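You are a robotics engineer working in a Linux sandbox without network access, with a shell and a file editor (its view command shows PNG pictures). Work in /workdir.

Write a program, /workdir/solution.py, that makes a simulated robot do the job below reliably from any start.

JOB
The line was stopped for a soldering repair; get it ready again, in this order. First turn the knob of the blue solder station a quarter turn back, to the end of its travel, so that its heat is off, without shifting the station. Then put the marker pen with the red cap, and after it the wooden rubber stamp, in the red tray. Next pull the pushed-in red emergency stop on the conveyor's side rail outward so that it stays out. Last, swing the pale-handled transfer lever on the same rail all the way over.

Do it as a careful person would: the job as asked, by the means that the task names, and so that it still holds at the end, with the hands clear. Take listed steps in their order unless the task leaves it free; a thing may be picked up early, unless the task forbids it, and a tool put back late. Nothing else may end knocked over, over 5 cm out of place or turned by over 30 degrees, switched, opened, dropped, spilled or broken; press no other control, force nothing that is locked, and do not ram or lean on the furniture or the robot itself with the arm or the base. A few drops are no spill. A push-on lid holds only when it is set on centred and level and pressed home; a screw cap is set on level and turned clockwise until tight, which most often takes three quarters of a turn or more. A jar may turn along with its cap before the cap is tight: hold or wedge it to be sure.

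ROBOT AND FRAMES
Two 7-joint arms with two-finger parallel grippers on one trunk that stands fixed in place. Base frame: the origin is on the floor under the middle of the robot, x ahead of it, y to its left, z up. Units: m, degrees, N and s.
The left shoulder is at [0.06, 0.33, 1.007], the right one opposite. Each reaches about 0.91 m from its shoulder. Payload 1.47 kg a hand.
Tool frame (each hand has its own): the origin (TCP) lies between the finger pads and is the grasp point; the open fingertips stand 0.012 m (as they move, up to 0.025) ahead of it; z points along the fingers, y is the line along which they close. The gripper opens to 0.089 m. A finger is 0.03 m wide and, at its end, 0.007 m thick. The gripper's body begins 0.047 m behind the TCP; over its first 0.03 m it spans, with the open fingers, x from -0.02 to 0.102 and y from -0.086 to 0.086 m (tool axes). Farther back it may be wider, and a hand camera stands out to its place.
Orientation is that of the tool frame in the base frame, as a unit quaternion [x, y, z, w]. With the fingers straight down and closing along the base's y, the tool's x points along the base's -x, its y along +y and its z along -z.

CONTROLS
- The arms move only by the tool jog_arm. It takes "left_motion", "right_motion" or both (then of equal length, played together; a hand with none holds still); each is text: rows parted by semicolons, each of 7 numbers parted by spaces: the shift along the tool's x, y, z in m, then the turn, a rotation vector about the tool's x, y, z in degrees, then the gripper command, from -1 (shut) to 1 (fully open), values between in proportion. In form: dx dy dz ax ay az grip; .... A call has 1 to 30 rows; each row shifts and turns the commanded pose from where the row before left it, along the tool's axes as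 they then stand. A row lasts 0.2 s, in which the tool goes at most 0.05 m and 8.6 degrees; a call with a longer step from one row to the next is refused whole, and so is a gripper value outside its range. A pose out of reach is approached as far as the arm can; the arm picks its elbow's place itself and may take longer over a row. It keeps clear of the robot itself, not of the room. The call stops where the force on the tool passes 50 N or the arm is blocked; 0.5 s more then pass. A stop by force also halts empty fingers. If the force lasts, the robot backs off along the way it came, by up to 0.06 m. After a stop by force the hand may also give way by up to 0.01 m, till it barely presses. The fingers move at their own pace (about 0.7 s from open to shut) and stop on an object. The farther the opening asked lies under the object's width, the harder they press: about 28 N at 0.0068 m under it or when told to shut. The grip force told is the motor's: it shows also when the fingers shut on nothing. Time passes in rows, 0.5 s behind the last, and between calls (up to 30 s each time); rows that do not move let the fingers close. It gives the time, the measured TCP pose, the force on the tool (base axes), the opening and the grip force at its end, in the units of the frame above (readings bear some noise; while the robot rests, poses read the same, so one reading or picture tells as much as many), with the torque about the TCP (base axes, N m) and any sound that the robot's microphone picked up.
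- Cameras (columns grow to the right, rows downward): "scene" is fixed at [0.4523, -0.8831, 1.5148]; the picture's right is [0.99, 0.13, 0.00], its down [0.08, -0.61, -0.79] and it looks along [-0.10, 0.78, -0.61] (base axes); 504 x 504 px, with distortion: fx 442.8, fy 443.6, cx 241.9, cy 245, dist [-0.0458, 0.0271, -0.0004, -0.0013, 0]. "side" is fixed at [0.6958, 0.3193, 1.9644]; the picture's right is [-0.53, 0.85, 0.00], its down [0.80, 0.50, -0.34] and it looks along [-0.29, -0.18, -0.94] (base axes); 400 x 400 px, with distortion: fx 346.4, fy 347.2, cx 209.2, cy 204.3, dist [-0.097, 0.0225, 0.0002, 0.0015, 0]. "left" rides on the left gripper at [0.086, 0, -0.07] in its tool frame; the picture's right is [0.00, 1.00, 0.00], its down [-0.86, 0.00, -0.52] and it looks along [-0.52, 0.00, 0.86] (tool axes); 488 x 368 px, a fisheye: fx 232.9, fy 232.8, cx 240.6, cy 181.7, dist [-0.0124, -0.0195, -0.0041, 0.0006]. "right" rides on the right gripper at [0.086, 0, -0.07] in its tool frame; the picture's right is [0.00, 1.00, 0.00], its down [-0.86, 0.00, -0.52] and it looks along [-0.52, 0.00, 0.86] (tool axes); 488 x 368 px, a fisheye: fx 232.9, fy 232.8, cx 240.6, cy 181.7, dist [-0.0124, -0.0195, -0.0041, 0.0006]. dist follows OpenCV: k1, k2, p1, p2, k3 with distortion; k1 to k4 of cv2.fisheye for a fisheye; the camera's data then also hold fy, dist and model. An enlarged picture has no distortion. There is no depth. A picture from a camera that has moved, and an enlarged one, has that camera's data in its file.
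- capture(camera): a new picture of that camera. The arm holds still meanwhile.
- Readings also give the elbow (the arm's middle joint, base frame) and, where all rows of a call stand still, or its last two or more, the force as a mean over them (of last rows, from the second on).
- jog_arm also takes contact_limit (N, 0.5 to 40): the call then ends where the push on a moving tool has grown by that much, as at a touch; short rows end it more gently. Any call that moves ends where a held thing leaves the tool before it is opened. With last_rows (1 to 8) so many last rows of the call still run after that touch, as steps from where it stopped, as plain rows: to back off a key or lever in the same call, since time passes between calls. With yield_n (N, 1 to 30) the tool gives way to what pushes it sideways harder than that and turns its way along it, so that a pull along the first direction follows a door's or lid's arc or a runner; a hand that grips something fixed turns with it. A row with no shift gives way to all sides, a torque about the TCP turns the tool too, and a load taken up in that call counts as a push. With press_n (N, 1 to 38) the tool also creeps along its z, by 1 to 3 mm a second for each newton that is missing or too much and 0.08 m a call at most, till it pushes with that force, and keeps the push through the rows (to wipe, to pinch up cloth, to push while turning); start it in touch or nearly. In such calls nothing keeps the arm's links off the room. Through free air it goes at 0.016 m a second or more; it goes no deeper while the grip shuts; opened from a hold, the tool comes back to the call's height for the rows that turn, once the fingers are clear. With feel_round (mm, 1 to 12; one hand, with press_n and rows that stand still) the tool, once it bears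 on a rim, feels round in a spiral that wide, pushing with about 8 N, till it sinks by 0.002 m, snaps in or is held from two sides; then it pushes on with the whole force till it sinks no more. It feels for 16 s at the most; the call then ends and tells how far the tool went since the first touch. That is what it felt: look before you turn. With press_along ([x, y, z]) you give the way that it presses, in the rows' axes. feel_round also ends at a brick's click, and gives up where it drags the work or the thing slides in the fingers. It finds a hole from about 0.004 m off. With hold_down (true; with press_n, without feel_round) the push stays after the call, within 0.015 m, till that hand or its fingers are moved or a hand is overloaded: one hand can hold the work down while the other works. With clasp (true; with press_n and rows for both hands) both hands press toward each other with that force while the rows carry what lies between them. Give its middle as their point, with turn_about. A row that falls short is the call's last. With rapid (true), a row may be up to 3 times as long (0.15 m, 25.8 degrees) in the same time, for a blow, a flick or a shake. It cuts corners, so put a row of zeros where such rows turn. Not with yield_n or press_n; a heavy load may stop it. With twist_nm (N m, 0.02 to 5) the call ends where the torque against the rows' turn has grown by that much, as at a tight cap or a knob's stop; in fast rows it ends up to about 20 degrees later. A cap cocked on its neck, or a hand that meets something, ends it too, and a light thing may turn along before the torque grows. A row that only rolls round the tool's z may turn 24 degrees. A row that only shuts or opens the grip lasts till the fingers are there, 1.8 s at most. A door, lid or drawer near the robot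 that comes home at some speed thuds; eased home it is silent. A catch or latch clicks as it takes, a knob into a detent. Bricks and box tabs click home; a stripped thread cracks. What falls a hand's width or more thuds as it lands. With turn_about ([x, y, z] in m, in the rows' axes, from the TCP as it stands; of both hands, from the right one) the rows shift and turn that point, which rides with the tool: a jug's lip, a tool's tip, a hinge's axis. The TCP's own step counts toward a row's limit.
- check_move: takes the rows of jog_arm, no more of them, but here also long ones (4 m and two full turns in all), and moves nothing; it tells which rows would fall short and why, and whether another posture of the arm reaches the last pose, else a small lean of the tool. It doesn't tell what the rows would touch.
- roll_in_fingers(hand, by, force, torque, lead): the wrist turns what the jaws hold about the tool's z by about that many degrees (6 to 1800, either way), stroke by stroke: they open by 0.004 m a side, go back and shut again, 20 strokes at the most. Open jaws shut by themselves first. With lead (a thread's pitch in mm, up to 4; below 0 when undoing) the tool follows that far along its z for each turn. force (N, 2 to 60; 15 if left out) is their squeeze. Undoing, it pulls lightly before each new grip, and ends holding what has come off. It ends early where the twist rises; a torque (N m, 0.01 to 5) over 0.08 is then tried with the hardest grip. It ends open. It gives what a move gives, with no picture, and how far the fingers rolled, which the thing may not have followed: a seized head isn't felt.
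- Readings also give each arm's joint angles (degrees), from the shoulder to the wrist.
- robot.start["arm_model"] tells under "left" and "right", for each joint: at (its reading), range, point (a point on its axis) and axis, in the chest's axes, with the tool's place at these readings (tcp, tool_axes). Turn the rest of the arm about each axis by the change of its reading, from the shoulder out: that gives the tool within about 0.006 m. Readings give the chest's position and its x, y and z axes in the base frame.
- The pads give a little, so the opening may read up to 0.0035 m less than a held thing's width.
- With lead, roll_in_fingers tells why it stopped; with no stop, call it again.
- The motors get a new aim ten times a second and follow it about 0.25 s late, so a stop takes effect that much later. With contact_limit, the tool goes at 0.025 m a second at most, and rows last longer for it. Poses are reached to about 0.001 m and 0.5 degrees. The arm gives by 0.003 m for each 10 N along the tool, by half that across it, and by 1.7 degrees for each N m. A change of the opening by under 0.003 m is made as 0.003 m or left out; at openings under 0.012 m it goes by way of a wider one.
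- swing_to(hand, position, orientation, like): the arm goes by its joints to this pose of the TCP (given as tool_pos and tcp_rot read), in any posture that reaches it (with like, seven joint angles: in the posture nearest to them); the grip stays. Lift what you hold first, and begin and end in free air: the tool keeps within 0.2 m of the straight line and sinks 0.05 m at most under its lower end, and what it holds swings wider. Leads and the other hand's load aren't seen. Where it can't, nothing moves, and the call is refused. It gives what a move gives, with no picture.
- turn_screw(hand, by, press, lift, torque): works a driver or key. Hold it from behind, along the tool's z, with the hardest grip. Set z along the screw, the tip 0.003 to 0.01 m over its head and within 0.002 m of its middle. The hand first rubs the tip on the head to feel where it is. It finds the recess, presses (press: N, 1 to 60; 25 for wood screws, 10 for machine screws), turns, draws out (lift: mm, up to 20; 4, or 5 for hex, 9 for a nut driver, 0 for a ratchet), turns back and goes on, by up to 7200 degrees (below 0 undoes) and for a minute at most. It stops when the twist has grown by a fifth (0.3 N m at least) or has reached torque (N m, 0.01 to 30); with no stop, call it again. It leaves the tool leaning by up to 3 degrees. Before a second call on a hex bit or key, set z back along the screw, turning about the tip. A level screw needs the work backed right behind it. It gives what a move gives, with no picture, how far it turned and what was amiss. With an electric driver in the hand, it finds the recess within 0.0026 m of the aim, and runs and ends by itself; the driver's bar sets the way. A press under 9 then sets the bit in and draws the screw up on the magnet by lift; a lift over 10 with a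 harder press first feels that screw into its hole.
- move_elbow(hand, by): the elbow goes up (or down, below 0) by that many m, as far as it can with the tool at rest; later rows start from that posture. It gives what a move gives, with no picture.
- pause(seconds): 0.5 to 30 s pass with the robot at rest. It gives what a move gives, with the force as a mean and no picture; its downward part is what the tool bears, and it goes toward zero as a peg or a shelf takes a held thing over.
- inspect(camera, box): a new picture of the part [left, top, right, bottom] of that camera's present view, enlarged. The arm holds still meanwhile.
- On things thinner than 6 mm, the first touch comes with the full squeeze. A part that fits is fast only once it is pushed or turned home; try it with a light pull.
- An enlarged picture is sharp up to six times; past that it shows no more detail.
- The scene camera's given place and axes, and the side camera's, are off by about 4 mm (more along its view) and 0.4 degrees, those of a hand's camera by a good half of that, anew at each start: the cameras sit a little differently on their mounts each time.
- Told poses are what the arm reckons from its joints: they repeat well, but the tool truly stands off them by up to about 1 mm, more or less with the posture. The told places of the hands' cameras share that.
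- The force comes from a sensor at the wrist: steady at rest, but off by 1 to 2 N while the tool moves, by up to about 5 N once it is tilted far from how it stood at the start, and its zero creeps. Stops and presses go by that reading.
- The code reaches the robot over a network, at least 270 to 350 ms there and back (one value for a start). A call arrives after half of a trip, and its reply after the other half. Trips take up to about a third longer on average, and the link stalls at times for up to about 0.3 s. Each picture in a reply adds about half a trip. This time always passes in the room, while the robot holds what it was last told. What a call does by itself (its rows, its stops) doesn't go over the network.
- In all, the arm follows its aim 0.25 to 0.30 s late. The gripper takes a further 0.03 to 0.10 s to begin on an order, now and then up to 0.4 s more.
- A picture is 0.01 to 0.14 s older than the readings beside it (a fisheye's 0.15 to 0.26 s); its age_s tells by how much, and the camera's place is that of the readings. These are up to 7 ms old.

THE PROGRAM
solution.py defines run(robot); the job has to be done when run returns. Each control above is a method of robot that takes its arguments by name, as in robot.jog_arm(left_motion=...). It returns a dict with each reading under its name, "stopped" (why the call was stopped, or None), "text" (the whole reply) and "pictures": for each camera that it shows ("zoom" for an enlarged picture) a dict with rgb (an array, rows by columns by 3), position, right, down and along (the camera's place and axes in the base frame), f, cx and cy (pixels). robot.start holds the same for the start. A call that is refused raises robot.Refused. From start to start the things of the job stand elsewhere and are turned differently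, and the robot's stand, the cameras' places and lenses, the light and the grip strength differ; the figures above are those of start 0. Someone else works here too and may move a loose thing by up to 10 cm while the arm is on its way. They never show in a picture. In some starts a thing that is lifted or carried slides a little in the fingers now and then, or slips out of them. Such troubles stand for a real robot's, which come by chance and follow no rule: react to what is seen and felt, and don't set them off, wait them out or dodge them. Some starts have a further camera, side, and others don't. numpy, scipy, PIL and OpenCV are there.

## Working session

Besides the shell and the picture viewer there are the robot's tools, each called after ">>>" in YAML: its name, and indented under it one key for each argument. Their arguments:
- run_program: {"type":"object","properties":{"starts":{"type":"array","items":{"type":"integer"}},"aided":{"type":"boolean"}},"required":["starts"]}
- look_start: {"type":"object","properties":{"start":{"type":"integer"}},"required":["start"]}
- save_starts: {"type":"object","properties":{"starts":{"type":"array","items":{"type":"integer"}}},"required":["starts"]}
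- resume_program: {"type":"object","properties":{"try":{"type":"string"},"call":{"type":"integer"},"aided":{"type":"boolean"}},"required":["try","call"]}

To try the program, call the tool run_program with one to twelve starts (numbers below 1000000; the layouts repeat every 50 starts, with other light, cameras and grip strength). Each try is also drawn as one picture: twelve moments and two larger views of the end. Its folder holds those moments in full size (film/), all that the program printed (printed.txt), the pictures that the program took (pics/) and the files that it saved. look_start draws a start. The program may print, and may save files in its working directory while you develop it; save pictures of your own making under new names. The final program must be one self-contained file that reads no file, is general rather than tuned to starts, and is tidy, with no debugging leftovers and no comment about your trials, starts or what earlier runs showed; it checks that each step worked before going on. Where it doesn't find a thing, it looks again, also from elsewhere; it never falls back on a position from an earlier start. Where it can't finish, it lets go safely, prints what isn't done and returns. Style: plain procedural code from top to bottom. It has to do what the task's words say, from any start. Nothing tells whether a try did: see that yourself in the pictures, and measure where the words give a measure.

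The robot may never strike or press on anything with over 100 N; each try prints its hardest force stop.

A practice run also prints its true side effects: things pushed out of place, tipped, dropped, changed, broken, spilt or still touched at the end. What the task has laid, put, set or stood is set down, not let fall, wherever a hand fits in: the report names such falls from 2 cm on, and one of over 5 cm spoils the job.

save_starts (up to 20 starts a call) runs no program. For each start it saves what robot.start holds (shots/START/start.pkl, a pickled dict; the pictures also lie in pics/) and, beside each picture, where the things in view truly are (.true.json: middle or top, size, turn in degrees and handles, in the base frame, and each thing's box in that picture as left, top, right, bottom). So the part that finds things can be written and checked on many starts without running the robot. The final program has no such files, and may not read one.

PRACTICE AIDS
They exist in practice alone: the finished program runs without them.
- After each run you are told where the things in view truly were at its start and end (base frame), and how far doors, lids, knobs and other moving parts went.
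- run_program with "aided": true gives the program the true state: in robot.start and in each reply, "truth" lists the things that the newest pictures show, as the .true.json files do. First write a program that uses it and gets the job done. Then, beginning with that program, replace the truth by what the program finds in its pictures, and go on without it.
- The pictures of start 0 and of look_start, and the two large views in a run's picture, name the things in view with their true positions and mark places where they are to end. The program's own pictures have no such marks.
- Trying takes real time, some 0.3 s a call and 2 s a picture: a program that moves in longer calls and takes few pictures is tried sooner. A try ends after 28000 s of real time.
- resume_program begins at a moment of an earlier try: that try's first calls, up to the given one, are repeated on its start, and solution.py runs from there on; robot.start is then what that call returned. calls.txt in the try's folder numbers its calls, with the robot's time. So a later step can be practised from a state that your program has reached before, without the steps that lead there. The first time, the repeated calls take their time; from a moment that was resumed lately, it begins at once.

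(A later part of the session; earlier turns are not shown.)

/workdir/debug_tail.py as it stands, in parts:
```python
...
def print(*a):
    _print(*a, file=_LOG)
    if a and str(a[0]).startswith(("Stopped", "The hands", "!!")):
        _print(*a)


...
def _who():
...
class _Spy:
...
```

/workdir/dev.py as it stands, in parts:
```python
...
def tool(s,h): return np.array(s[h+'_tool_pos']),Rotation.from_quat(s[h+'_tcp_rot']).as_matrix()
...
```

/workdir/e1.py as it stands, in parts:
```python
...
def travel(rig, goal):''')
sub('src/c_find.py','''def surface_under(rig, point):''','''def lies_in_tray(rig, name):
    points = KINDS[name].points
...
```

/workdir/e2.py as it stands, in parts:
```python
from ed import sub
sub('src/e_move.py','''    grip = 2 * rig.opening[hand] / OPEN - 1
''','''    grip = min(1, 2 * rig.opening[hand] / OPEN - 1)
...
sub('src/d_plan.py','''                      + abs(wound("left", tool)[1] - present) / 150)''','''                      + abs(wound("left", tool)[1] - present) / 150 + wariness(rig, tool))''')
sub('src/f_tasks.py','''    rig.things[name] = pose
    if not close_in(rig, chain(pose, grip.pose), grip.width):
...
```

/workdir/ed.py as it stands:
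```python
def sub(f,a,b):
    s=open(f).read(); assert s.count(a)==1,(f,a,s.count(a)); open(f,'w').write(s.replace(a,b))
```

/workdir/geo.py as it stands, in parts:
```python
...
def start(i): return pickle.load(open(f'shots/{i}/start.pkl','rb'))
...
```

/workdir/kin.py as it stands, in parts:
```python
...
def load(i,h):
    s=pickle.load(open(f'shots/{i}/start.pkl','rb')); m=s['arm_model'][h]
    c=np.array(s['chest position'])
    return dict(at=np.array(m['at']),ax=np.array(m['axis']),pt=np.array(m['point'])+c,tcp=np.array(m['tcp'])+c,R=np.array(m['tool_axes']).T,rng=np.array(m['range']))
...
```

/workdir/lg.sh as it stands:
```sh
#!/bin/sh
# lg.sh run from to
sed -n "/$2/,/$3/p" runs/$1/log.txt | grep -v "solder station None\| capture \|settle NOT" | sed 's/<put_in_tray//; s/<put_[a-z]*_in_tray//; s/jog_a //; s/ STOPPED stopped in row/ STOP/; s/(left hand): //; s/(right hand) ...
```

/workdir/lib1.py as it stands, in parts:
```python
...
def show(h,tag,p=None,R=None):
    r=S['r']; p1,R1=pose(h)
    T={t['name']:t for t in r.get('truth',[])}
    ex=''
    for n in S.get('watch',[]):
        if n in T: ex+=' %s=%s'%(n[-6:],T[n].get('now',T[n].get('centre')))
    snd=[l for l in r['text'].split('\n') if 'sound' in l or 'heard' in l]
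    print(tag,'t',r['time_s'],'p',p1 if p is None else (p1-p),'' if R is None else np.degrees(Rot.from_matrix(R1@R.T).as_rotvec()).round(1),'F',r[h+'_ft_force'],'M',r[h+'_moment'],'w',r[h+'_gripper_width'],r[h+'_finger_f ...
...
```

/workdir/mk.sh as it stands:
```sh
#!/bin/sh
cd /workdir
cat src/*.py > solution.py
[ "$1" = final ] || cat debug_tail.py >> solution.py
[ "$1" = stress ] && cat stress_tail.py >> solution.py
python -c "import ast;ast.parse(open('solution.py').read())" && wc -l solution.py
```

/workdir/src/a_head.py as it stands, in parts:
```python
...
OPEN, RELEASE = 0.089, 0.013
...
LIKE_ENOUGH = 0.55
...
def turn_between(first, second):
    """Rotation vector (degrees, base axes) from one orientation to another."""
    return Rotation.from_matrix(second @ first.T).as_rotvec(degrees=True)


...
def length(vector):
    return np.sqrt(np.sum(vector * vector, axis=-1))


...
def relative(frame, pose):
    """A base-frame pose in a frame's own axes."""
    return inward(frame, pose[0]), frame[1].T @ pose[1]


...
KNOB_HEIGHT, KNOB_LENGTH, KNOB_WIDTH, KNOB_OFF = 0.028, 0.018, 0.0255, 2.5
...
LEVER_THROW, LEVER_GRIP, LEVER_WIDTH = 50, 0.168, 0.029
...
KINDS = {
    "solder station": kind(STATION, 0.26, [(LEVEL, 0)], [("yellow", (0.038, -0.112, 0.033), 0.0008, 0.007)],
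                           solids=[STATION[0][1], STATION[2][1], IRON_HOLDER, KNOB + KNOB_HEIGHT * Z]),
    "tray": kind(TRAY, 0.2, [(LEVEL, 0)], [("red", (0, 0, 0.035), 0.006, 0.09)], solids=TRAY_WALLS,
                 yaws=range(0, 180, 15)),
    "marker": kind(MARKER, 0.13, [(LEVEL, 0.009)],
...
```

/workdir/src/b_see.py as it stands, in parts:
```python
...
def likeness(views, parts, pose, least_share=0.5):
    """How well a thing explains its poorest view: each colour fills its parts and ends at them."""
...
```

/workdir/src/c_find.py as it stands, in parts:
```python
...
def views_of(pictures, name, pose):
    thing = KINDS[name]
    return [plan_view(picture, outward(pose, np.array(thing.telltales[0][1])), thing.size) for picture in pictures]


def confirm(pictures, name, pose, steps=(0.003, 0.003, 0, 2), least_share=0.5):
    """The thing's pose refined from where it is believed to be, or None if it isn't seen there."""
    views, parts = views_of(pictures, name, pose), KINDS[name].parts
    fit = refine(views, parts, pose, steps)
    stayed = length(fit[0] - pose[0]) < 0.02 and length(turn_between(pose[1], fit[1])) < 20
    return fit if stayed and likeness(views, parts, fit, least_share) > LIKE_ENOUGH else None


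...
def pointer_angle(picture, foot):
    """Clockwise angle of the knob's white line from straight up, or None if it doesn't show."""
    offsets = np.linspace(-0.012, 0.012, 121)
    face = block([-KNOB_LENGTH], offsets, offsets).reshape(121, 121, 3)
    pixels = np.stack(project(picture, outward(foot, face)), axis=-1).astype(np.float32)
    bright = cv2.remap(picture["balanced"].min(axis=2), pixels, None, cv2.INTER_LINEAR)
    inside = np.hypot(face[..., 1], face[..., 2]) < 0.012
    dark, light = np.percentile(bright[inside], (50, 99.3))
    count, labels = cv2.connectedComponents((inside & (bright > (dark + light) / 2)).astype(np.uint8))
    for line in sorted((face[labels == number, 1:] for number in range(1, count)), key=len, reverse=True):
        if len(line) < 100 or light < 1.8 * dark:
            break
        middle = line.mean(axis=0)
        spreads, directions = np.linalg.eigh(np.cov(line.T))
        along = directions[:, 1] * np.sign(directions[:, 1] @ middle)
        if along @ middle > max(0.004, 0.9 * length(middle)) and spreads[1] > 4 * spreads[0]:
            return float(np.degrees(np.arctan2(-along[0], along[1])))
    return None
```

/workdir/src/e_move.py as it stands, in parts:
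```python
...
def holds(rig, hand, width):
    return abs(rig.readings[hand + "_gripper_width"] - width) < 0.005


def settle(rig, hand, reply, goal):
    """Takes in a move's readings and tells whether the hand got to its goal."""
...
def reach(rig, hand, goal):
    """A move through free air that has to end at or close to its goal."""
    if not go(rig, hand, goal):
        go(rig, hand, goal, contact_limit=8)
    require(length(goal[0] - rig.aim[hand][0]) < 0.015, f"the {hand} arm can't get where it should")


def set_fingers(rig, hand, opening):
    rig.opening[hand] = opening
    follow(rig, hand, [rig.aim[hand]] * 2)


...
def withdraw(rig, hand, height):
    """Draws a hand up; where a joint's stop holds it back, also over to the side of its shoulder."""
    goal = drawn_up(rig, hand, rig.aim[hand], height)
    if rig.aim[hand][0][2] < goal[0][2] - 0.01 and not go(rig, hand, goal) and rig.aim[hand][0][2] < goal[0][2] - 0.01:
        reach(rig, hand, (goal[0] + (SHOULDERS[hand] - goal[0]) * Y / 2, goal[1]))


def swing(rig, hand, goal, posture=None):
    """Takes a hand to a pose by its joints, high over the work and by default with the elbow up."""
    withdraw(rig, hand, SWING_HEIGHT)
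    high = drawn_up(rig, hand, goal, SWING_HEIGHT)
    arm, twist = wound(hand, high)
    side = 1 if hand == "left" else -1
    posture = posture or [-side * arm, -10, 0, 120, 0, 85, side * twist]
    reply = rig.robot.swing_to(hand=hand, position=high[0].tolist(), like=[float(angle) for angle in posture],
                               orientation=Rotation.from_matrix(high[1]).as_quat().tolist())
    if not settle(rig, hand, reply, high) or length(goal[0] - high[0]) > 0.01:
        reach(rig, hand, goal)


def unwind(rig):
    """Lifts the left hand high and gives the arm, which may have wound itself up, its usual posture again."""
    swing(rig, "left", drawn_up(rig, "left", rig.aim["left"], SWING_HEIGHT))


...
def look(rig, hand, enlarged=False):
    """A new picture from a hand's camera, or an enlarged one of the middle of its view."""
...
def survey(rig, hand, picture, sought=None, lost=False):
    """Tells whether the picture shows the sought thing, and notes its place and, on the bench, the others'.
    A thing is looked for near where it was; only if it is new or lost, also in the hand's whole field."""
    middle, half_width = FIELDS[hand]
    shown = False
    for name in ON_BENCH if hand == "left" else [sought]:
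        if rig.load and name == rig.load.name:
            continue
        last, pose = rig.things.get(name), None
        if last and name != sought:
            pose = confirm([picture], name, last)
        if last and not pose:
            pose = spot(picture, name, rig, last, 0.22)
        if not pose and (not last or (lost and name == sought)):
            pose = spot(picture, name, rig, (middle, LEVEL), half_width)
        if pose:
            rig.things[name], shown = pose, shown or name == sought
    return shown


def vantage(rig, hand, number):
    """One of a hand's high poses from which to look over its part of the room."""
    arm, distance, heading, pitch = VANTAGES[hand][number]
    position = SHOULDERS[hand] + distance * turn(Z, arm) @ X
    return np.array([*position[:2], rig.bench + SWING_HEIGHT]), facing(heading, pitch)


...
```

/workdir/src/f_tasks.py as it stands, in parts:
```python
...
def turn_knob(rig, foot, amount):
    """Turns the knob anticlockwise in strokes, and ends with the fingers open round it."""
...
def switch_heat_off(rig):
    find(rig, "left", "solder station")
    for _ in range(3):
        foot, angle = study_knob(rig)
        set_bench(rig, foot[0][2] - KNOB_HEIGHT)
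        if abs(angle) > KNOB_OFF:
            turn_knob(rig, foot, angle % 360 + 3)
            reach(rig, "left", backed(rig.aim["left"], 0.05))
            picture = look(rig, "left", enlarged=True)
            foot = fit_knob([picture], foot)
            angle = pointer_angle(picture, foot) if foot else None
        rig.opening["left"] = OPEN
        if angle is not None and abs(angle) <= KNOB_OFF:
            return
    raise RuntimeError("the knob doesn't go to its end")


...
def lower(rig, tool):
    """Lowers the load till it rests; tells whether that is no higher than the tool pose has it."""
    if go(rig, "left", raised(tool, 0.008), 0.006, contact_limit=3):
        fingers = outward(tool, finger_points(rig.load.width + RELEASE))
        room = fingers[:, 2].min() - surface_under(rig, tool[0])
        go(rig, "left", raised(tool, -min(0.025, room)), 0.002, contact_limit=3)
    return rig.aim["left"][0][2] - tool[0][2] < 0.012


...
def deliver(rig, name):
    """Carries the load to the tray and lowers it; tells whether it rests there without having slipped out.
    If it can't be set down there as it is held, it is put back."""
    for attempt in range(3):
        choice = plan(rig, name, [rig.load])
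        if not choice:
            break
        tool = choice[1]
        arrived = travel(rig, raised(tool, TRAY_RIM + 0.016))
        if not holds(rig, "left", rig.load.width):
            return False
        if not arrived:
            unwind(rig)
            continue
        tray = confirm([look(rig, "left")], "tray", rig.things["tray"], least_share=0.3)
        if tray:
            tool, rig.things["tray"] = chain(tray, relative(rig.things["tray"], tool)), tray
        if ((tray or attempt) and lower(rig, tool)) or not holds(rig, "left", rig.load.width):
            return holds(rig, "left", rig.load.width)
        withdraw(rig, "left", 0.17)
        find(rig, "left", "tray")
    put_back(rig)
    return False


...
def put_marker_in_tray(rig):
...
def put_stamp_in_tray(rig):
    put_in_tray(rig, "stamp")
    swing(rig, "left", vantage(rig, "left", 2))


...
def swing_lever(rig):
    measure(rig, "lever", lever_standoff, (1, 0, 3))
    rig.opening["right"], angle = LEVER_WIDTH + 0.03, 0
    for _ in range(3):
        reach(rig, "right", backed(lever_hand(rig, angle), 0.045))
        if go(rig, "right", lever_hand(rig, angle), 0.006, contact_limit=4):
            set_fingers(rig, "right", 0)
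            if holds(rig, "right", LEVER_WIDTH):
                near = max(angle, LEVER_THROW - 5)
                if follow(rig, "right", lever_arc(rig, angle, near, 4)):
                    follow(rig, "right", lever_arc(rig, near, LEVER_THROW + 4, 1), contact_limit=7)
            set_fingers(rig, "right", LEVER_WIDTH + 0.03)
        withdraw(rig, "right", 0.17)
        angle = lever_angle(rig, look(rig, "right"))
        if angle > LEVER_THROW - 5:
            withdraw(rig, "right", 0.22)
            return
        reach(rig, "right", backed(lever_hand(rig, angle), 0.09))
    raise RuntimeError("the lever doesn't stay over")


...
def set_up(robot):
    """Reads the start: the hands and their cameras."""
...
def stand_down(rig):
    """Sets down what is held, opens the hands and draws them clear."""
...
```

```bash
cd /workdir && for s in 65 66 68 102 103; do echo == $s; ./lg.sh 014_start$s "Done: turn" "Done: put the stamp" | grep -E "left the tool|IN HAND|lower|unwind|plan None|spot (stamp|marker) None|Done|confirm (stamp|marker) None|close_in.*touch" | sed 's/F\[[^]]*\] //' | cut -c1-200; done
```

```text
== 65
Done: turn the heat off
       confirm stamp None like -1.00
       spot stamp None
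       confirm stamp None like 0.69
       spot stamp None
 29 t 68.1 l r18 close_in<pick p[0.3687, 0.1792, 0.789] w0.0416 STOP 18 touch 
       look IN HAND off by (tool axes) [-0.5  1.8  1.3] yaw -17 vs -17.0 tilt 1
       look IN HAND off by (tool axes) [-0.2  0.6  0.5] yaw -17 vs -17.0 tilt 1
       look IN HAND off by (tool axes) [0.6 1.9 1.4] yaw -87 vs -87.0 tilt 1
 38 t 88.0 l r15 lower<deliver p[0.7117, 0.1439, 0.8037] w0.0163 TRUTH pen=[[0.71, 0.144, 0.785], -87.0, 1]
 39 t 90.5 l r8 lower<deliver p[0.712, 0.1436, 0.7972] w0.0163 STOP 8 touch TRUTH pen=[[0.711, 0.143, 0.778], -87.0, 1]
       confirm stamp None like 0.83
Done: put the marker in the tray
       look IN HAND off by (tool axes) [-2.2  0.1 -2. ] yaw -66 vs -71.0 tilt 1
 51 t118.6 l r15 lower<deliver p[0.7633, 0.1132, 0.8405] w0.0317 TRUTH stamp=[[0.763, 0.114, 0.815], -71.0, 1]
 52 t121.7 l r25 lower<deliver p[0.7634, 0.1126, 0.8328] w0.0317 STOP 11 touch TRUTH stamp=[[0.763, 0.114, 0.808], -71.0, 0]
Done: put the stamp in the tray
== 66
Done: turn the heat off
       confirm stamp None like -1.00
       spot stamp None
 29 t 67.6 l r17 close_in<pick p[0.3885, 0.3146, 0.7932] w0.0411 STOP 16 touch TRUTH pen=[[0.436, 0.262, 0.773], 84.0, 54]
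 33 t 75.2 l r12 withdraw<swing<unwind p[0.386, 0.4575, 1.0645] w0.0411
 34 t 76.3 l swing r1 swing<unwind p[0.3869, 0.456, 1.0654] w0.0411
       confirm stamp None like 0.76
 40 t 89.6 l r18 close_in<pick p[0.4349, 0.2687, 0.7927] w0.0411 STOP 18 touch 
       look IN HAND off by (tool axes) [-1.5 -0.9  0.7] yaw 130 vs 130.0 tilt 46
 45 t102.3 l r15 lower<deliver p[0.8083, 0.2136, 0.8093] w0.0167 TRUTH pen=[[0.816, 0.212, 0.787], 129.0, 46]
 46 t104.6 l r7 lower<deliver p[0.8083, 0.2134, 0.7998] w0.0167 TRUTH pen=[[0.816, 0.212, 0.777], 129.0, 46]
       confirm stamp None like 0.61
Done: put the marker in the tray
       look IN HAND off by (tool axes) [-0.9 -0.  -2. ] yaw 139 vs 145.0 tilt 0
 58 t132.2 l r15 lower<deliver p[0.7765, 0.1934, 0.8397] w0.0313 TRUTH stamp=[[0.777, 0.193, 0.816], 145.0, 0]
 59 t135.5 l r25 lower<deliver p[0.7772, 0.193, 0.8318] w0.0313 STOP 12 touch TRUTH stamp=[[0.778, 0.193, 0.808], 145.0, 0]
Done: put the stamp in the tray
== 68
Done: turn the heat off
 29 t 65.0 l r18 close_in<pick p[0.3557, 0.3155, 0.789] w0.0409 STOP 17 touch 
 32 t 73.0 l r29 travel<deliver p[0.7183, 0.3408, 0.9473] w0.0000 STOP 23 the held thing left the tool;  TRUTH pen=[[0.739, 0.343, 0.78], 82.0, 101]
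       confirm stamp None like -1.00
       spot stamp None
 39 t 87.2 l r17 close_in<pick p[0.7419, 0.3397, 0.7947] w0.0409 STOP 17 touch 
       look IN HAND off by (tool axes) [ 0.7  0.1 -1.5] yaw 76 vs 76.0 tilt 91
 44 t 96.9 l r15 lower<deliver p[0.7464, 0.338, 0.806] w0.0167 TRUTH pen=[[0.747, 0.341, 0.787], 76.0, 91]
 45 t 99.3 l r8 lower<deliver p[0.7465, 0.3378, 0.7981] w0.0167 STOP 8 touch TRUTH pen=[[0.747, 0.341, 0.779], 76.0, 91]
       confirm stamp None like -1.00
       spot stamp None
Done: put the marker in the tray
       look IN HAND off by (tool axes) [-0.8  0.2 -0.4] yaw -114 vs -109.0 tilt 0
 57 t127.4 l r15 lower<deliver p[0.7091, 0.3688, 0.8401] w0.0317 TRUTH stamp=[[0.708, 0.368, 0.815], -109.0, 0]
 58 t130.2 l r25 lower<deliver p[0.7091, 0.3689, 0.833] w0.0317 STOP 10 touch TRUTH stamp=[[0.708, 0.368, 0.808], -109.0, 0]
Done: put the stamp in the tray
== 102
Done: turn the heat off
 29 t 68.2 l r17 close_in<pick p[0.3603, 0.1352, 0.7932] w0.0417 STOP 16 touch 
       look IN HAND off by (tool axes) [-1.5 -1.   1.6] yaw 178 vs 179.0 tilt 2
 34 t 82.1 l r15 lower<deliver p[0.8308, 0.1823, 0.8091] w0.0168 TRUTH pen=[[0.842, 0.184, 0.784], 179.0, 2]
 35 t 84.4 l r8 lower<deliver p[0.8315, 0.1824, 0.8025] w0.0168 STOP 7 touch TRUTH pen=[[0.842, 0.183, 0.778], 179.0, 0]
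       confirm stamp None like -1.00
       spot stamp None
Done: put the marker in the tray
       confirm marker None like -1.00
       spot marker None
 45 t106.5 l r22 travel<deliver p[0.689, 0.1938, 0.8988] w0.0000 STOP 13 the held thing left the tool;  TRUTH pen=[[0.843, 0.183, 0.778], 179.0, 0] stamp=[[0.726, 0.236, 0.789], 171.0, 110]
 53 t129.6 l r21 close_in<pick p[0.7212, 0.2419, 0.795] w0.0887 STOP 21 touch 
       look IN HAND off by (tool axes) [ 1.6  0.6 -3.2] yaw -110 vs 138.0 tilt 64
 58 t142.3 l r15 lower<deliver p[0.8629, 0.2352, 0.8326] w0.0789 TRUTH stamp=[[0.874, 0.238, 0.823], 138.0, 64]
 59 t145.3 l r18 lower<deliver p[0.8631, 0.2355, 0.8242] w0.0789 STOP 11 touch TRUTH stamp=[[0.874, 0.238, 0.814], 138.0, 64]
Done: put the stamp in the tray
== 103
Done: turn the heat off
 28 t 62.2 l r18 close_in<pick p[0.4544, 0.2709, 0.7893] w0.0412 STOP 17 touch 
       look IN HAND off by (tool axes) [ 0.7 -1.4  0.2] yaw -178 vs -178.0 tilt 0
 33 t 76.0 l r15 lower<deliver p[0.7135, 0.4805, 0.8046] w0.0164 TRUTH pen=[[0.715, 0.482, 0.786], -178.0, 0]
 34 t 78.4 l r8 lower<deliver p[0.7137, 0.4806, 0.7963] w0.0164 STOP 8 touch TRUTH pen=[[0.715, 0.482, 0.778], -178.0, 0]
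Done: put the marker in the tray
       confirm marker None like 0.39
       spot marker None
 41 t 93.5 l r7 withdraw<swing<unwind p[0.508, 0.1135, 1.0659] w0.0544 TRUTH tray=[[0.716, 0.492, 0.769], -19.0]
 42 t 95.8 l swing r1 swing<unwind p[0.5076, 0.1137, 1.0657] w0.0544
       confirm marker None like 0.37
       spot marker None
       look IN HAND off by (tool axes) [1.1 0.  0.3] yaw 161 vs 162.0 tilt 1
 52 t119.7 l r15 lower<deliver p[0.6755, 0.5286, 0.8413] w0.0317 TRUTH stamp=[[0.676, 0.529, 0.815], 162.0, 1]
 53 t122.6 l r25 lower<deliver p[0.6755, 0.5289, 0.8337] w0.0317 STOP 11 touch TRUTH stamp=[[0.676, 0.529, 0.808], 162.0, 1]
Done: put the stamp in the tray
```

```bash
cd /workdir && ./lg.sh 014_start66 "Done: turn" "^ 37 " | cut -c1-220; echo; ./lg.sh 014_start103 "Done: put the marker" "^ 46 " | cut -c1-220; echo; ./lg.sh 014_start65 "Done: turn" "^ 39 " | cut -c1-200
```

```text
Done: turn the heat off
 22 t 48.8 l r10 withdraw<swing p[0.3374, 0.645, 1.0663] F[0.3, 0.2, -0.3] w0.0884
 23 t 52.7 l swing r1 swing p[0.5235, 0.2059, 1.0653] F[0.2, 0.3, -0.1] w0.0884 TRUTH tray=[[0.829, 0.207, 0.79], 169.0, 0]
       confirm tray [0.8336 0.2067 0.7655] yaw -11.0 err [ 4.6 -0.3] like 1.00
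       confirm marker [0.3917 0.3037 0.7745] yaw 91.2 err [ 1.7 -0.3] like 0.84
       confirm stamp [0.6795 0.0363 0.7655] yaw -29.5 err [ 2.5 -2.7] like 0.84
       plan w17/41 tilt 28 twist -25 at [0.8209 0.2013 0.8001] in tray [-0.0114 -0.0077  0.0346]
 25 t 58.4 l r17 travel<pick p[0.39, 0.3763, 0.9112] F[0.2, 0.6, 0.2] w0.0411 TRUTH tray=[[0.829, 0.207, 0.769], 169.0]
       confirm tray None like 0.98
       spot tray None
       spot marker [0.3889 0.3029 0.7745] yaw 90.5 err [-1.1 -1.1] like 0.92
       confirm stamp None like -1.00
       spot stamp None
       plan w17/41 tilt 28 twist -25 at [0.8209 0.2013 0.8001] in tray [-0.0114 -0.0077  0.0346]
 27 t 62.8 l r6 travel<pick p[0.3886, 0.3373, 0.8402] F[0.0, 0.4, 0.2] w0.0411
       confirm marker [0.3883 0.3031 0.7745] yaw 90.9 err [-1.7 -0.9] like 0.94
 29 t 67.6 l r17 close_in<pick p[0.3885, 0.3146, 0.7932] F[-0.1, 0.4, 0.7] w0.0411 STOP 16 touch TRUTH pen=[[0.436, 0.262, 0.773], 84.0, 54]
 30 t 68.7 l r1 close_in<pick p[0.3882, 0.3144, 0.7963] F[0.1, 0.3, 0.3] w0.0411
 31 t 70.3 l r2 set_fingers<pick p[0.3883, 0.3143, 0.7963] F[0.2, 0.5, 0.2] w0.0000
 32 t 72.0 l r2 set_fingers<pick p[0.3883, 0.3143, 0.7963] F[0.2, 0.4, 0.2] w0.0411
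 33 t 75.2 l r12 withdraw<swing<unwind p[0.386, 0.4575, 1.0645] F[0.1, -0.2, 0.1] w0.0411
 34 t 76.3 l swing r1 swing<unwind p[0.3869, 0.456, 1.0654] F[0.2, 0.6, 0.2] w0.0411
       confirm solder station [0.4408 0.5236 0.7651] yaw 0.1 err [ 1.8 -4.4] like 0.68
       confirm tray [0.8347 0.2017 0.7651] yaw -10.8 err [ 5.7 -5.3] like 0.99
       spot marker [0.4352 0.2583 0.7741] yaw 84.0 err [-0.8 -3.7] like 0.89
       confirm stamp [0.6769 0.0331 0.7651] yaw -34.4 err [-0.1 -5.9] like 0.81
       plan w17/41 tilt 22 twist -47 at [0.8115 0.2087 0.8013] in tray [-0.0241  0.0026  0.0362]
 36 t 80.7 l r12 travel<pick p[0.4407, 0.3092, 0.917] F[-0.2, 0.6, 0.1] w0.0411 TRUTH tray=[[0.829, 0.207, 0.79], 169.0, 0]

Done: put the marker in the tray
       plan w31/55 tilt 0 twist -37 at [0.6758 0.5299 0.8335] in tray [-0.05   0.024  0.068]
 38 t 87.7 l r20 travel<pick p[0.5125, 0.1166, 0.9601] F[0.0, 0.1, 0.2] w0.0544 TRUTH tray=[[0.716, 0.492, 0.769], -19.0]
       confirm tray [0.7154 0.4896 0.7655] yaw -17.8 err [-0.6 -2.4] like 0.97
       confirm marker None like 0.39
       spot marker None
       spot stamp [0.5108 0.1128 0.7655] yaw 137.0 err [-0.2 -1.2] like 0.92
       plan w31/55 tilt 0 twist -36 at [0.6751 0.5277 0.8335] in tray [-0.05   0.024  0.068]
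 40 t 91.3 l r6 travel<pick p[0.5079, 0.1136, 0.8796] F[-0.2, 0.2, 0.3] w0.0544 TRUTH tray=[[0.716, 0.492, 0.79], -19.0, 0]
 41 t 93.5 l r7 withdraw<swing<unwind p[0.508, 0.1135, 1.0659] F[-0.1, 0.2, 0.1] w0.0544 TRUTH tray=[[0.716, 0.492, 0.769], -19.0]
 42 t 95.8 l swing r1 swing<unwind p[0.5076, 0.1137, 1.0657] F[-0.3, 0.2, 0.2] w0.0544
       confirm solder station [0.4401 0.58   0.7655] yaw 0.0 err [1.1 3. ] like 0.87
       confirm tray [0.7156 0.4913 0.7655] yaw -18.4 err [-0.4 -0.7] like 0.96
       confirm marker [0.7132 0.4808 0.7785] yaw 179.5 err [-1.8 -1.2] like 0.75
       spot stamp [0.5106 0.1118 0.7655] yaw 136.0 err [-0.4 -2.2] like 0.92
       plan w31/55 tilt 0 twist -36 at [0.6757 0.5298 0.8335] in tray [-0.05   0.024  0.068]
 44 t100.1 l r7 travel<pick p[0.5103, 0.1121, 0.9595] F[-0.2, 0.2, 0.4] w0.0544
       confirm tray [0.7154 0.4902 0.7655] yaw -18.4 err [-0.6 -1.8] like 0.97
       confirm marker None like 0.37
       spot marker None
       spot stamp [0.5106 0.1127 0.7655] yaw 138.0 err [-0.4 -1.3] like 0.92
       plan w31/55 tilt 0 twist -36 at [0.6755 0.5287 0.8335] in tray [-0.05   0.024  0.068]
 46 t103.6 l r6 travel<pick p[0.5106, 0.1124, 0.8789] F[-0.2, 0.1, 0.3] w0.0544 TRUTH tray=[[0.716, 0.492, 0.79], -19.0, 0]

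Done: turn the heat off
 22 t 48.5 l r10 withdraw<swing p[0.3373, 0.5941, 1.0662] F[-0.4, 0.2, -0.1] w0.0890
 23 t 52.9 l swing r1 swing p[0.5237, 0.2055, 1.0663] F[-0.3, 0.2, -0.1] w0.0890 TRUTH tray=[[0.723, 0.149, 0.79], 113.0, 0]
       confirm solder station [0.4416 0.4763 0.766 ] yaw 0.0 err [ 3.6 -0.7] like 0.91
       confirm tray [0.7257 0.1481 0.766 ] yaw 113.5 err [ 2.7 -0.9] like 0.99
       confirm marker [0.3718 0.1769 0.775 ] yaw -84.3 err [ 3.8 -2.1] like 0.91
       confirm stamp None like -1.00
       spot stamp None
       plan w17/41 tilt 0 twist -71 at [0.7143 0.1433 0.7965] in tray [0.0001 0.0124 0.0305]
 25 t 60.0 l r21 travel<pick p[0.3717, 0.1766, 0.9225] F[0.1, 0.0, 0.2] w0.0416
       confirm tray None like 0.97
       spot tray [0.7373 0.1868 0.766 ] yaw 23.0 err [14.3 37.8] like -1.00
       spot marker [0.3687 0.1759 0.775 ] yaw -84.0 err [ 0.7 -3.1] like 0.89
       confirm stamp None like 0.69
       spot stamp None
       plan w17/41 tilt 0 twist -4 at [0.7238 0.1809 0.7965] in tray [-0.0147 -0.0001  0.0305]
 27 t 63.2 l r6 travel<pick p[0.3684, 0.1764, 0.8427] F[0.1, -0.6, 0.2] w0.0416
       confirm marker [0.3686 0.1791 0.775 ] yaw -84.5 err [0.6 0.1] like 0.88
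 29 t 68.1 l r18 close_in<pick p[0.3687, 0.1792, 0.789] F[-0.1, -0.4, 0.5] w0.0416 STOP 18 touch 
 30 t 69.2 l r1 close_in<pick p[0.3687, 0.1792, 0.792] F[-0.3, -0.2, 0.1] w0.0416
 31 t 70.9 l r2 set_fingers<pick p[0.3687, 0.1792, 0.7918] F[-0.3, -0.2, 0.0] w0.0166 TRUTH pen=[[0.367, 0.179, 0.774], -85.0, 1]
       plan w17/0 tilt 0 twist -4 at [0.7237 0.181  0.7962] in tray [-0.0147 -0.      0.031 ]
 32 t 76.5 l r23 travel<deliver p[0.7238, 0.1817, 0.8623] F[0.4, -0.1, 0.3] w0.0166 TRUTH pen=[[0.723, 0.18, 0.843], -17.0, 1]
       look IN HAND off by (tool axes) [-0.5  1.8  1.3] yaw -17 vs -17.0 tilt 1
       confirm tray None like 0.61
 34 t 78.5 l r3 withdraw<deliver p[0.7234, 0.1817, 0.9345] F[0.3, -0.2, -0.7] w0.0166 TRUTH pen=[[0.723, 0.18, 0.915], -17.0, 1]
       look IN HAND off by (tool axes) [-0.2  0.6  0.5] yaw -17 vs -17.0 tilt 1
       spot tray [0.723  0.1471 0.7652] yaw 113.0 err [-0.  -1.9] like 0.96
       confirm stamp [0.4299 0.0371 0.7652] yaw -69.6 err [7.9 0.1] like 0.93
       plan w17/0 tilt 0 twist -71 at [0.7116 0.1425 0.7962] in tray [0.0001 0.0123 0.031 ]
 36 t 83.5 l r17 travel<deliver p[0.712, 0.1438, 0.8624] F[-0.1, 0.0, 0.2] w0.0163 TRUTH pen=[[0.711, 0.143, 0.843], -87.0, 0]
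       look IN HAND off by (tool axes) [0.6 1.9 1.4] yaw -87 vs -87.0 tilt 1
       confirm tray [0.7232 0.1481 0.7652] yaw 113.5 err [ 0.2 -0.9] like 0.91
 38 t 88.0 l r15 lower<deliver p[0.7117, 0.1439, 0.8037] F[-0.1, -0.1, 0.0] w0.0163 TRUTH pen=[[0.71, 0.144, 0.785], -87.0, 1]
 39 t 90.5 l r8 lower<deliver p[0.712, 0.1436, 0.7972] F[0.0, 0.2, 0.6] w0.0163 STOP 8 touch TRUTH pen=[[0.711, 0.143, 0.778], -87.0, 1]
```

```bash
cd /workdir && cat > e3.py <<'EOF'
from ed import sub
sub('src/e_move.py','''    A thing is looked for near where it was; only if it is new or lost, also in the hand's whole field."""''',
'''    A thing is looked for near where it was; only if it is new or lost, also in the hand's whole field.
    The others are looked for anew only where the picture speaks against their last place."""''')
sub('src/e_move.py','''        if last and name != sought:
            pose = confirm([picture], name, last)
        if last and not pose:''','''        if last and name != sought:
            mark = likeness(views_of([picture], name, last), KINDS[name].parts, last, least_share=0.7)
            if mark < 0:
                continue
            pose = confirm([picture], name, last) or (last if mark > LIKE_ENOUGH else None)
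        if last and not pose:''')
sub('src/f_tasks.py','''    """Lowers the load till it rests; tells whether that is no higher than the tool pose has it."""''',
'''    """Lowers the load till it rests; gives how much higher that is than the tool pose has it."""''')
sub('src/f_tasks.py','''    return rig.aim["left"][0][2] - tool[0][2] < 0.012
''','''    return rig.aim["left"][0][2] - tool[0][2]
''')
sub('src/f_tasks.py','''    If it can't be set down there as it is held, it is put back."""
    for attempt in range(3):''','''    A touch that comes early is taken for the floor only after another look. A load that finds no place is put back."""
    for attempt, allowance in enumerate((0.012, 0.03, 0.038)):''')
sub('src/f_tasks.py','''        if ((tray or attempt) and lower(rig, tool)) or not holds(rig, "left", rig.load.width):''',
'''        if ((tray or attempt) and lower(rig, tool) < allowance) or not holds(rig, "left", rig.load.width):''')
EOF
python e3.py && ./mk.sh && python - <<'EOF'
import re,glob,numpy as np,ast
for f in sorted(glob.glob('/workdir/runs/*/log.txt'))+sorted(glob.glob('/workdir/runs/00[89]*/printed.txt')):
    last={}; out=[]; held=False
    for l in open(f):
        for n,p in re.findall(r'(pen|stamp|tray|knob|station)=\[(\[.*?\])',l):
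            p=np.array(ast.literal_eval(p))
            if n in last and np.linalg.norm((p-last[n])[:2])>0.012 and not re.search(r'deliver|let_go|put_back',l): out.append((n,round(np.linalg.norm((p-last[n])[:2]),3),l.split()[0],re.search(r'r\d+ (\S+)|capture (\S+)|$',l)[0][:28]))
            last[n]=p
    if out: print(f.split('/')[3],out)
EOF
```

```text
1338 solution.py
010_start19 [('pen', np.float64(0.058), '26', 'r6 travel<pick<put_in_tray'), ('pen', np.float64(0.03), '27', 'capture look<pick<put_in_tra')]
011_start2 [('tray', np.float64(0.033), '45', 'r15 make_room<pick<put_in_tr')]
011_start3 [('pen', np.float64(0.041), '83', 'r15 make_room<pick<put_in_tr'), ('tray', np.float64(0.044), '83', 'r15 make_room<pick<put_in_tr')]
011_start7 [('pen', np.float64(0.031), '61', 'r15 make_room<pick<put_in_tr'), ('tray', np.float64(0.031), '61', 'r15 make_room<pick<put_in_tr')]
012_start13 [('pen', np.float64(0.056), '16', 'r6 travel<pick<put_in_tray'), ('pen', np.float64(0.035), '17', 'capture look<pick<put_in_tra')]
013_start66 [('stamp', np.float64(0.053), '51', 'r5 travel<pick<put_in_tray')]
014_start66 [('pen', np.float64(0.062), '29', 'r17 close_in<pick<put_in_tra')]
009_start15 [('pen', np.float64(0.072), '25', 'r6 travel<pick<put_in_tray'), ('pen', np.float64(0.023), '26', 'capture look<pick<put_in_tra')]
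009_start5 [('knob', np.float64(0.118), '3', 'r1 swing<study_knob<switch_h'), ('station', np.float64(0.119), '3', 'r1 swing<study_knob<switch_h')]
```

```bash
cd /workdir && grep -h "lever_angle" runs/01[034]*/log.txt | awk '{print $2}' | sort -n | uniq -c | tr '\n' ';'; echo; for f in runs/01[34]*/log.txt; do grep "pointer_angle" $f | awk '{printf "%.1f ", $2}'; echo -n "| "; done; echo; ./lg.sh 014_start103 "Done: put the stamp" "XXX" j | cut -c1-230
```

```text
      1 49;     24 50;      8 51;
90.0 90.3 -0.5 | 90.9 89.4 -0.5 | 90.4 88.9 -0.7 | 89.3 88.0 -0.5 | 90.2 89.7 -0.4 | 90.4 88.6 -0.9 | 90.1 89.7 -0.4 | 89.9 89.5 -0.7 | 90.1 88.4 -0.8 | 89.7 88.8 -1.3 | 91.3 89.5 -0.6 | 90.7 89.0 -0.4 | 88.9 88.5 -1.5 | 90.2 89.1 -0.8 | 89.7 89.0 -0.0 | 91.2 89.2 -0.2 | 91.0 89.1 -0.3 | 90.3 89.7 -0.7 | 91.5 89.6 -0.5 | 89.6 89.9 -0.3 | 90.5 89.1 -1.2 | 90.8 89.1 -0.8 | 90.5 88.9 -1.1 | 90.1 89.7 -0.1 | 
Done: put the stamp in the tray
 59 t133.2 r swing r1 swing<measure<pull_stop p[0.3497, -0.3297, 1.0658] F[0.0, 0.0, 0.2] w0.0887 J[6, -36, 2, 133, -9, 85, 98]
       spot emergency stop [ 0.2986 -0.3807  0.7855] yaw 90.5 err [-1.4 -0.7] like 0.99
 61 t136.4 r r9 measure<pull_stop p[0.2982, -0.4062, 0.851] F[0.2, 0.0, 0.3] w0.0887 J[5, -29, -41, 160, 4, 56, 57]
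       confirm emergency stop [ 0.2986 -0.3795  0.7862] yaw 90.2 err [-1.4  0.5] like 0.95
       confirm emergency stop [ 0.2986 -0.3795  0.7865] yaw 90.2 err [-1.4  0.5] like 0.95
 63 t138.0 r r1 reach<pull_stop p[0.2977, -0.3964, 0.8337] F[0.1, 0.0, 0.2] w0.0749 J[6, -27, -41, 162, 5, 51, 56]
 64 t141.1 r r11 pull_stop p[0.2981, -0.3799, 0.7974] F[-0.1, 0.1, 0.3] w0.0749 J[12, -20, -44, 166, 12, 42, 52]
 65 t142.7 r r2 set_fingers<pull_stop p[0.2997, -0.3802, 0.7979] F[2.2, 0.4, 0.1] w0.0540 J[13, -20, -44, 166, 12, 42, 52] TRUTH stop=[[0.3, -0.38, 0.774], 0.0119]
 66 t145.4 r r8 pull_stop p[0.2997, -0.3803, 0.81] F[4.8, -0.8, 1.4] w0.0540 J[10, -23, -42, 166, 9, 44, 55] STOP 8 touch : click TRUTH stop=[[0.3, -0.38, 0.786], 0.0001]
 67 t147.2 r r2 set_fingers<pull_stop p[0.2998, -0.3802, 0.81] F[0.2, 0.2, 0.2] w0.0743 J[10, -23, -42, 166, 9, 44, 55]
 68 t148.5 r r2 reach<pull_stop p[0.2976, -0.4059, 0.8507] F[0.2, 0.1, 0.3] w0.0743 J[5, -28, -41, 160, 4, 56, 56]
       confirm emergency stop [ 0.2986 -0.3795  0.7987] yaw 90.2 err [-1.4  0.5] like 0.95
Done: pull the emergency stop out
 70 t151.6 r r9 withdraw<swing<measure p[0.301, -0.5076, 1.0646] F[0.2, 0.3, 0.2] w0.0884 J[4, -29, -42, 121, 2, 96, 57]
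 71 t153.9 r swing r1 swing<measure<swing_lever p[0.3655, -0.2061, 1.0658] F[0.2, -0.1, 0.4] w0.0884 J[20, -29, 1, 128, 0, 81, 111]
       spot lever [ 0.2871 -0.1603  0.7005] yaw 2.0 err [-0.9 -0.3] like 0.99
 73 t156.4 r r6 measure<swing_lever p[0.2865, -0.1609, 0.9585] F[0.3, -0.1, 0.3] w0.0884 J[25, -38, 10, 151, 7, 67, 120]
       confirm lever [ 0.2871 -0.1596  0.7005] yaw 4.0 err [-0.9  0.4] like 0.98
 75 t158.8 r r5 reach<swing_lever p[0.2874, -0.1403, 0.9088] F[0.1, 0.2, 0.5] w0.0583 J[22, -16, 28, 142, -9, 72, 142]
 76 t162.1 r r12 swing_lever p[0.287, -0.16, 0.869] F[0.1, 0.0, 0.4] w0.0583 J[21, -15, 28, 148, -11, 64, 143]
 77 t163.8 r r2 set_fingers<swing_lever p[0.2884, -0.1596, 0.8682] F[3.8, -0.7, 0.4] w0.0292 J[21, -14, 28, 148, -12, 64, 143] TRUTH lever=[[0.288, -0.16, 0.822], 0.1]
 78 t168.0 r r17 swing_lever p[0.2885, -0.0407, 0.821] F[4.1, 0.9, 2.6] w0.0292 J[26, 13, 34, 129, -21, 65, 164] TRUTH lever=[[0.288, -0.077, 0.789], 43.1]
 79 t171.3 r r14 swing_lever p[0.2888, -0.0267, 0.806] F[2.1, 0.7, 2.5] w0.0292 J[28, 17, 33, 126, -23, 64, 166] STOP 13 touch : click TRUTH lever=[[0.288, -0.067, 0.779], 49.9]
 80 t172.8 r r2 set_fingers<swing_lever p[0.2862, -0.0276, 0.8047] F[0.1, 0.0, 0.5] w0.0589 J[28, 17, 33, 127, -23, 64, 166]
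 81 t174.8 r r6 withdraw<swing_lever p[0.2861, 0.0332, 0.9352] F[0.0, 0.0, 0.4] w0.0589 J[32, 14, 36, 106, -17, 86, 163]
       lever_angle 50
 83 t176.8 r r3 withdraw<swing_lever p[0.2859, 0.0565, 0.9857] F[0.0, -0.2, 0.3] w0.0589 J[35, 17, 36, 95, -18, 96, 163]
Done: swing the lever over
```

```bash
cd /workdir && cat > e4.py <<'EOF'
from ed import sub
sub('src/c_find.py','''    """Clockwise angle of the knob's white line from straight up, or None if it doesn't show."""''',
'''    """Clockwise angle of the knob's white line from straight up, from -10 on, or None if it doesn't show."""''')
sub('src/c_find.py','''            return float(np.degrees(np.arctan2(-along[0], along[1])))''','''            return float(np.degrees(np.arctan2(-along[0], along[1])) + 10) % 360 - 10''')
sub('src/f_tasks.py','''        if abs(angle) > KNOB_OFF:
            turn_knob(rig, foot, angle % 360 + 3)''','''        if angle > KNOB_OFF:
            turn_knob(rig, foot, angle + 3)''')
sub('src/f_tasks.py','''        if angle is not None and abs(angle) <= KNOB_OFF:''','''        if angle is not None and angle <= KNOB_OFF:''')
sub('src/f_tasks.py','''        if angle > LEVER_THROW - 5:
            withdraw''','''        if angle >= LEVER_THROW - 2:
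            withdraw''')
sub('src/e_move.py','''    reply = rig.robot.swing_to(hand=hand, position=high[0].tolist(), like=[float(angle) for angle in posture],
                               orientation=Rotation.from_matrix(high[1]).as_quat().tolist())
    if not settle(rig, hand, reply, high) or length(goal[0] - high[0]) > 0.01:
        reach(rig, hand, goal)
''','''    try:
        reply = rig.robot.swing_to(hand=hand, position=high[0].tolist(), like=[float(angle) for angle in posture],
                                   orientation=Rotation.from_matrix(high[1]).as_quat().tolist())
    except rig.robot.Refused:
        reply = None
    if not (reply and settle(rig, hand, reply, high)):
        reach(rig, hand, high)
    if length(goal[0] - high[0]) > 0.01:
        reach(rig, hand, goal)
''')
EOF
python e4.py && cat > stress_tail.py <<'EOF'


# ======== development only: own drops, to practise the recovery ========
_follow = follow
_DROPS = {"marker": 3, "stamp": 4}
_RNG = [None]


def follow(rig, hand, poses, **limits):
    if rig.load and not limits and len(poses) > 9 and _DROPS[rig.load.name] > 0 and _who().startswith("travel<deliver"):
        _DROPS[rig.load.name] -= 1
        k = int(_RNG[0].integers(4, min(len(poses), 28)))
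        poses = poses[:min(k + 3, 30)]
        rows = []
        for i, (first, second) in enumerate(zip([rig.aim[hand], *poses], poses)):
            shift, rotation = relative(first, second)
            grip = -1 if i < k else min(1, 2 * (rig.load.width + 0.013) / OPEN - 1)
            rows.append(" ".join(f"{value:.6f}" for value in (*shift, *turn_between(LEVEL, rotation), grip)))
        print("   INJECTED DROP at row", k)
        settle(rig, hand, rig.robot.jog_arm(left_motion=";".join(rows)), poses[-1])
        if holds(rig, "left", rig.load.width):
            set_fingers(rig, "left", rig.load.width + 0.013)
        if _RNG[0].random() < 0.4:
            withdraw(rig, "left", 0.15)
            unwind(rig)
        return False
    return _follow(rig, hand, poses, **limits)


def run(robot):
    robot = _Spy(robot)
    _RNG[0] = np.random.default_rng(int(abs(robot.start["left_tool_pos"][0] * 1e4 + robot.start["pictures"]["left"]["rgb"].mean() * 1e3)))
    rig = set_up(robot)
    try:
        swing(rig, "right", vantage(rig, "right", 2))
        put_marker_in_tray(rig)
        print("Done: marker")
        put_stamp_in_tray(rig)
        print("Done: stamp")
    except (RuntimeError, robot.Refused) as trouble:
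        print(f"Stopped: {trouble}.")
        try:
            stand_down(rig)
        except (RuntimeError, robot.Refused) as hindrance:
            print(f"The hands could not be drawn clear: {hindrance}")
EOF
./mk.sh stress
```

```text
1388 solution.py
```

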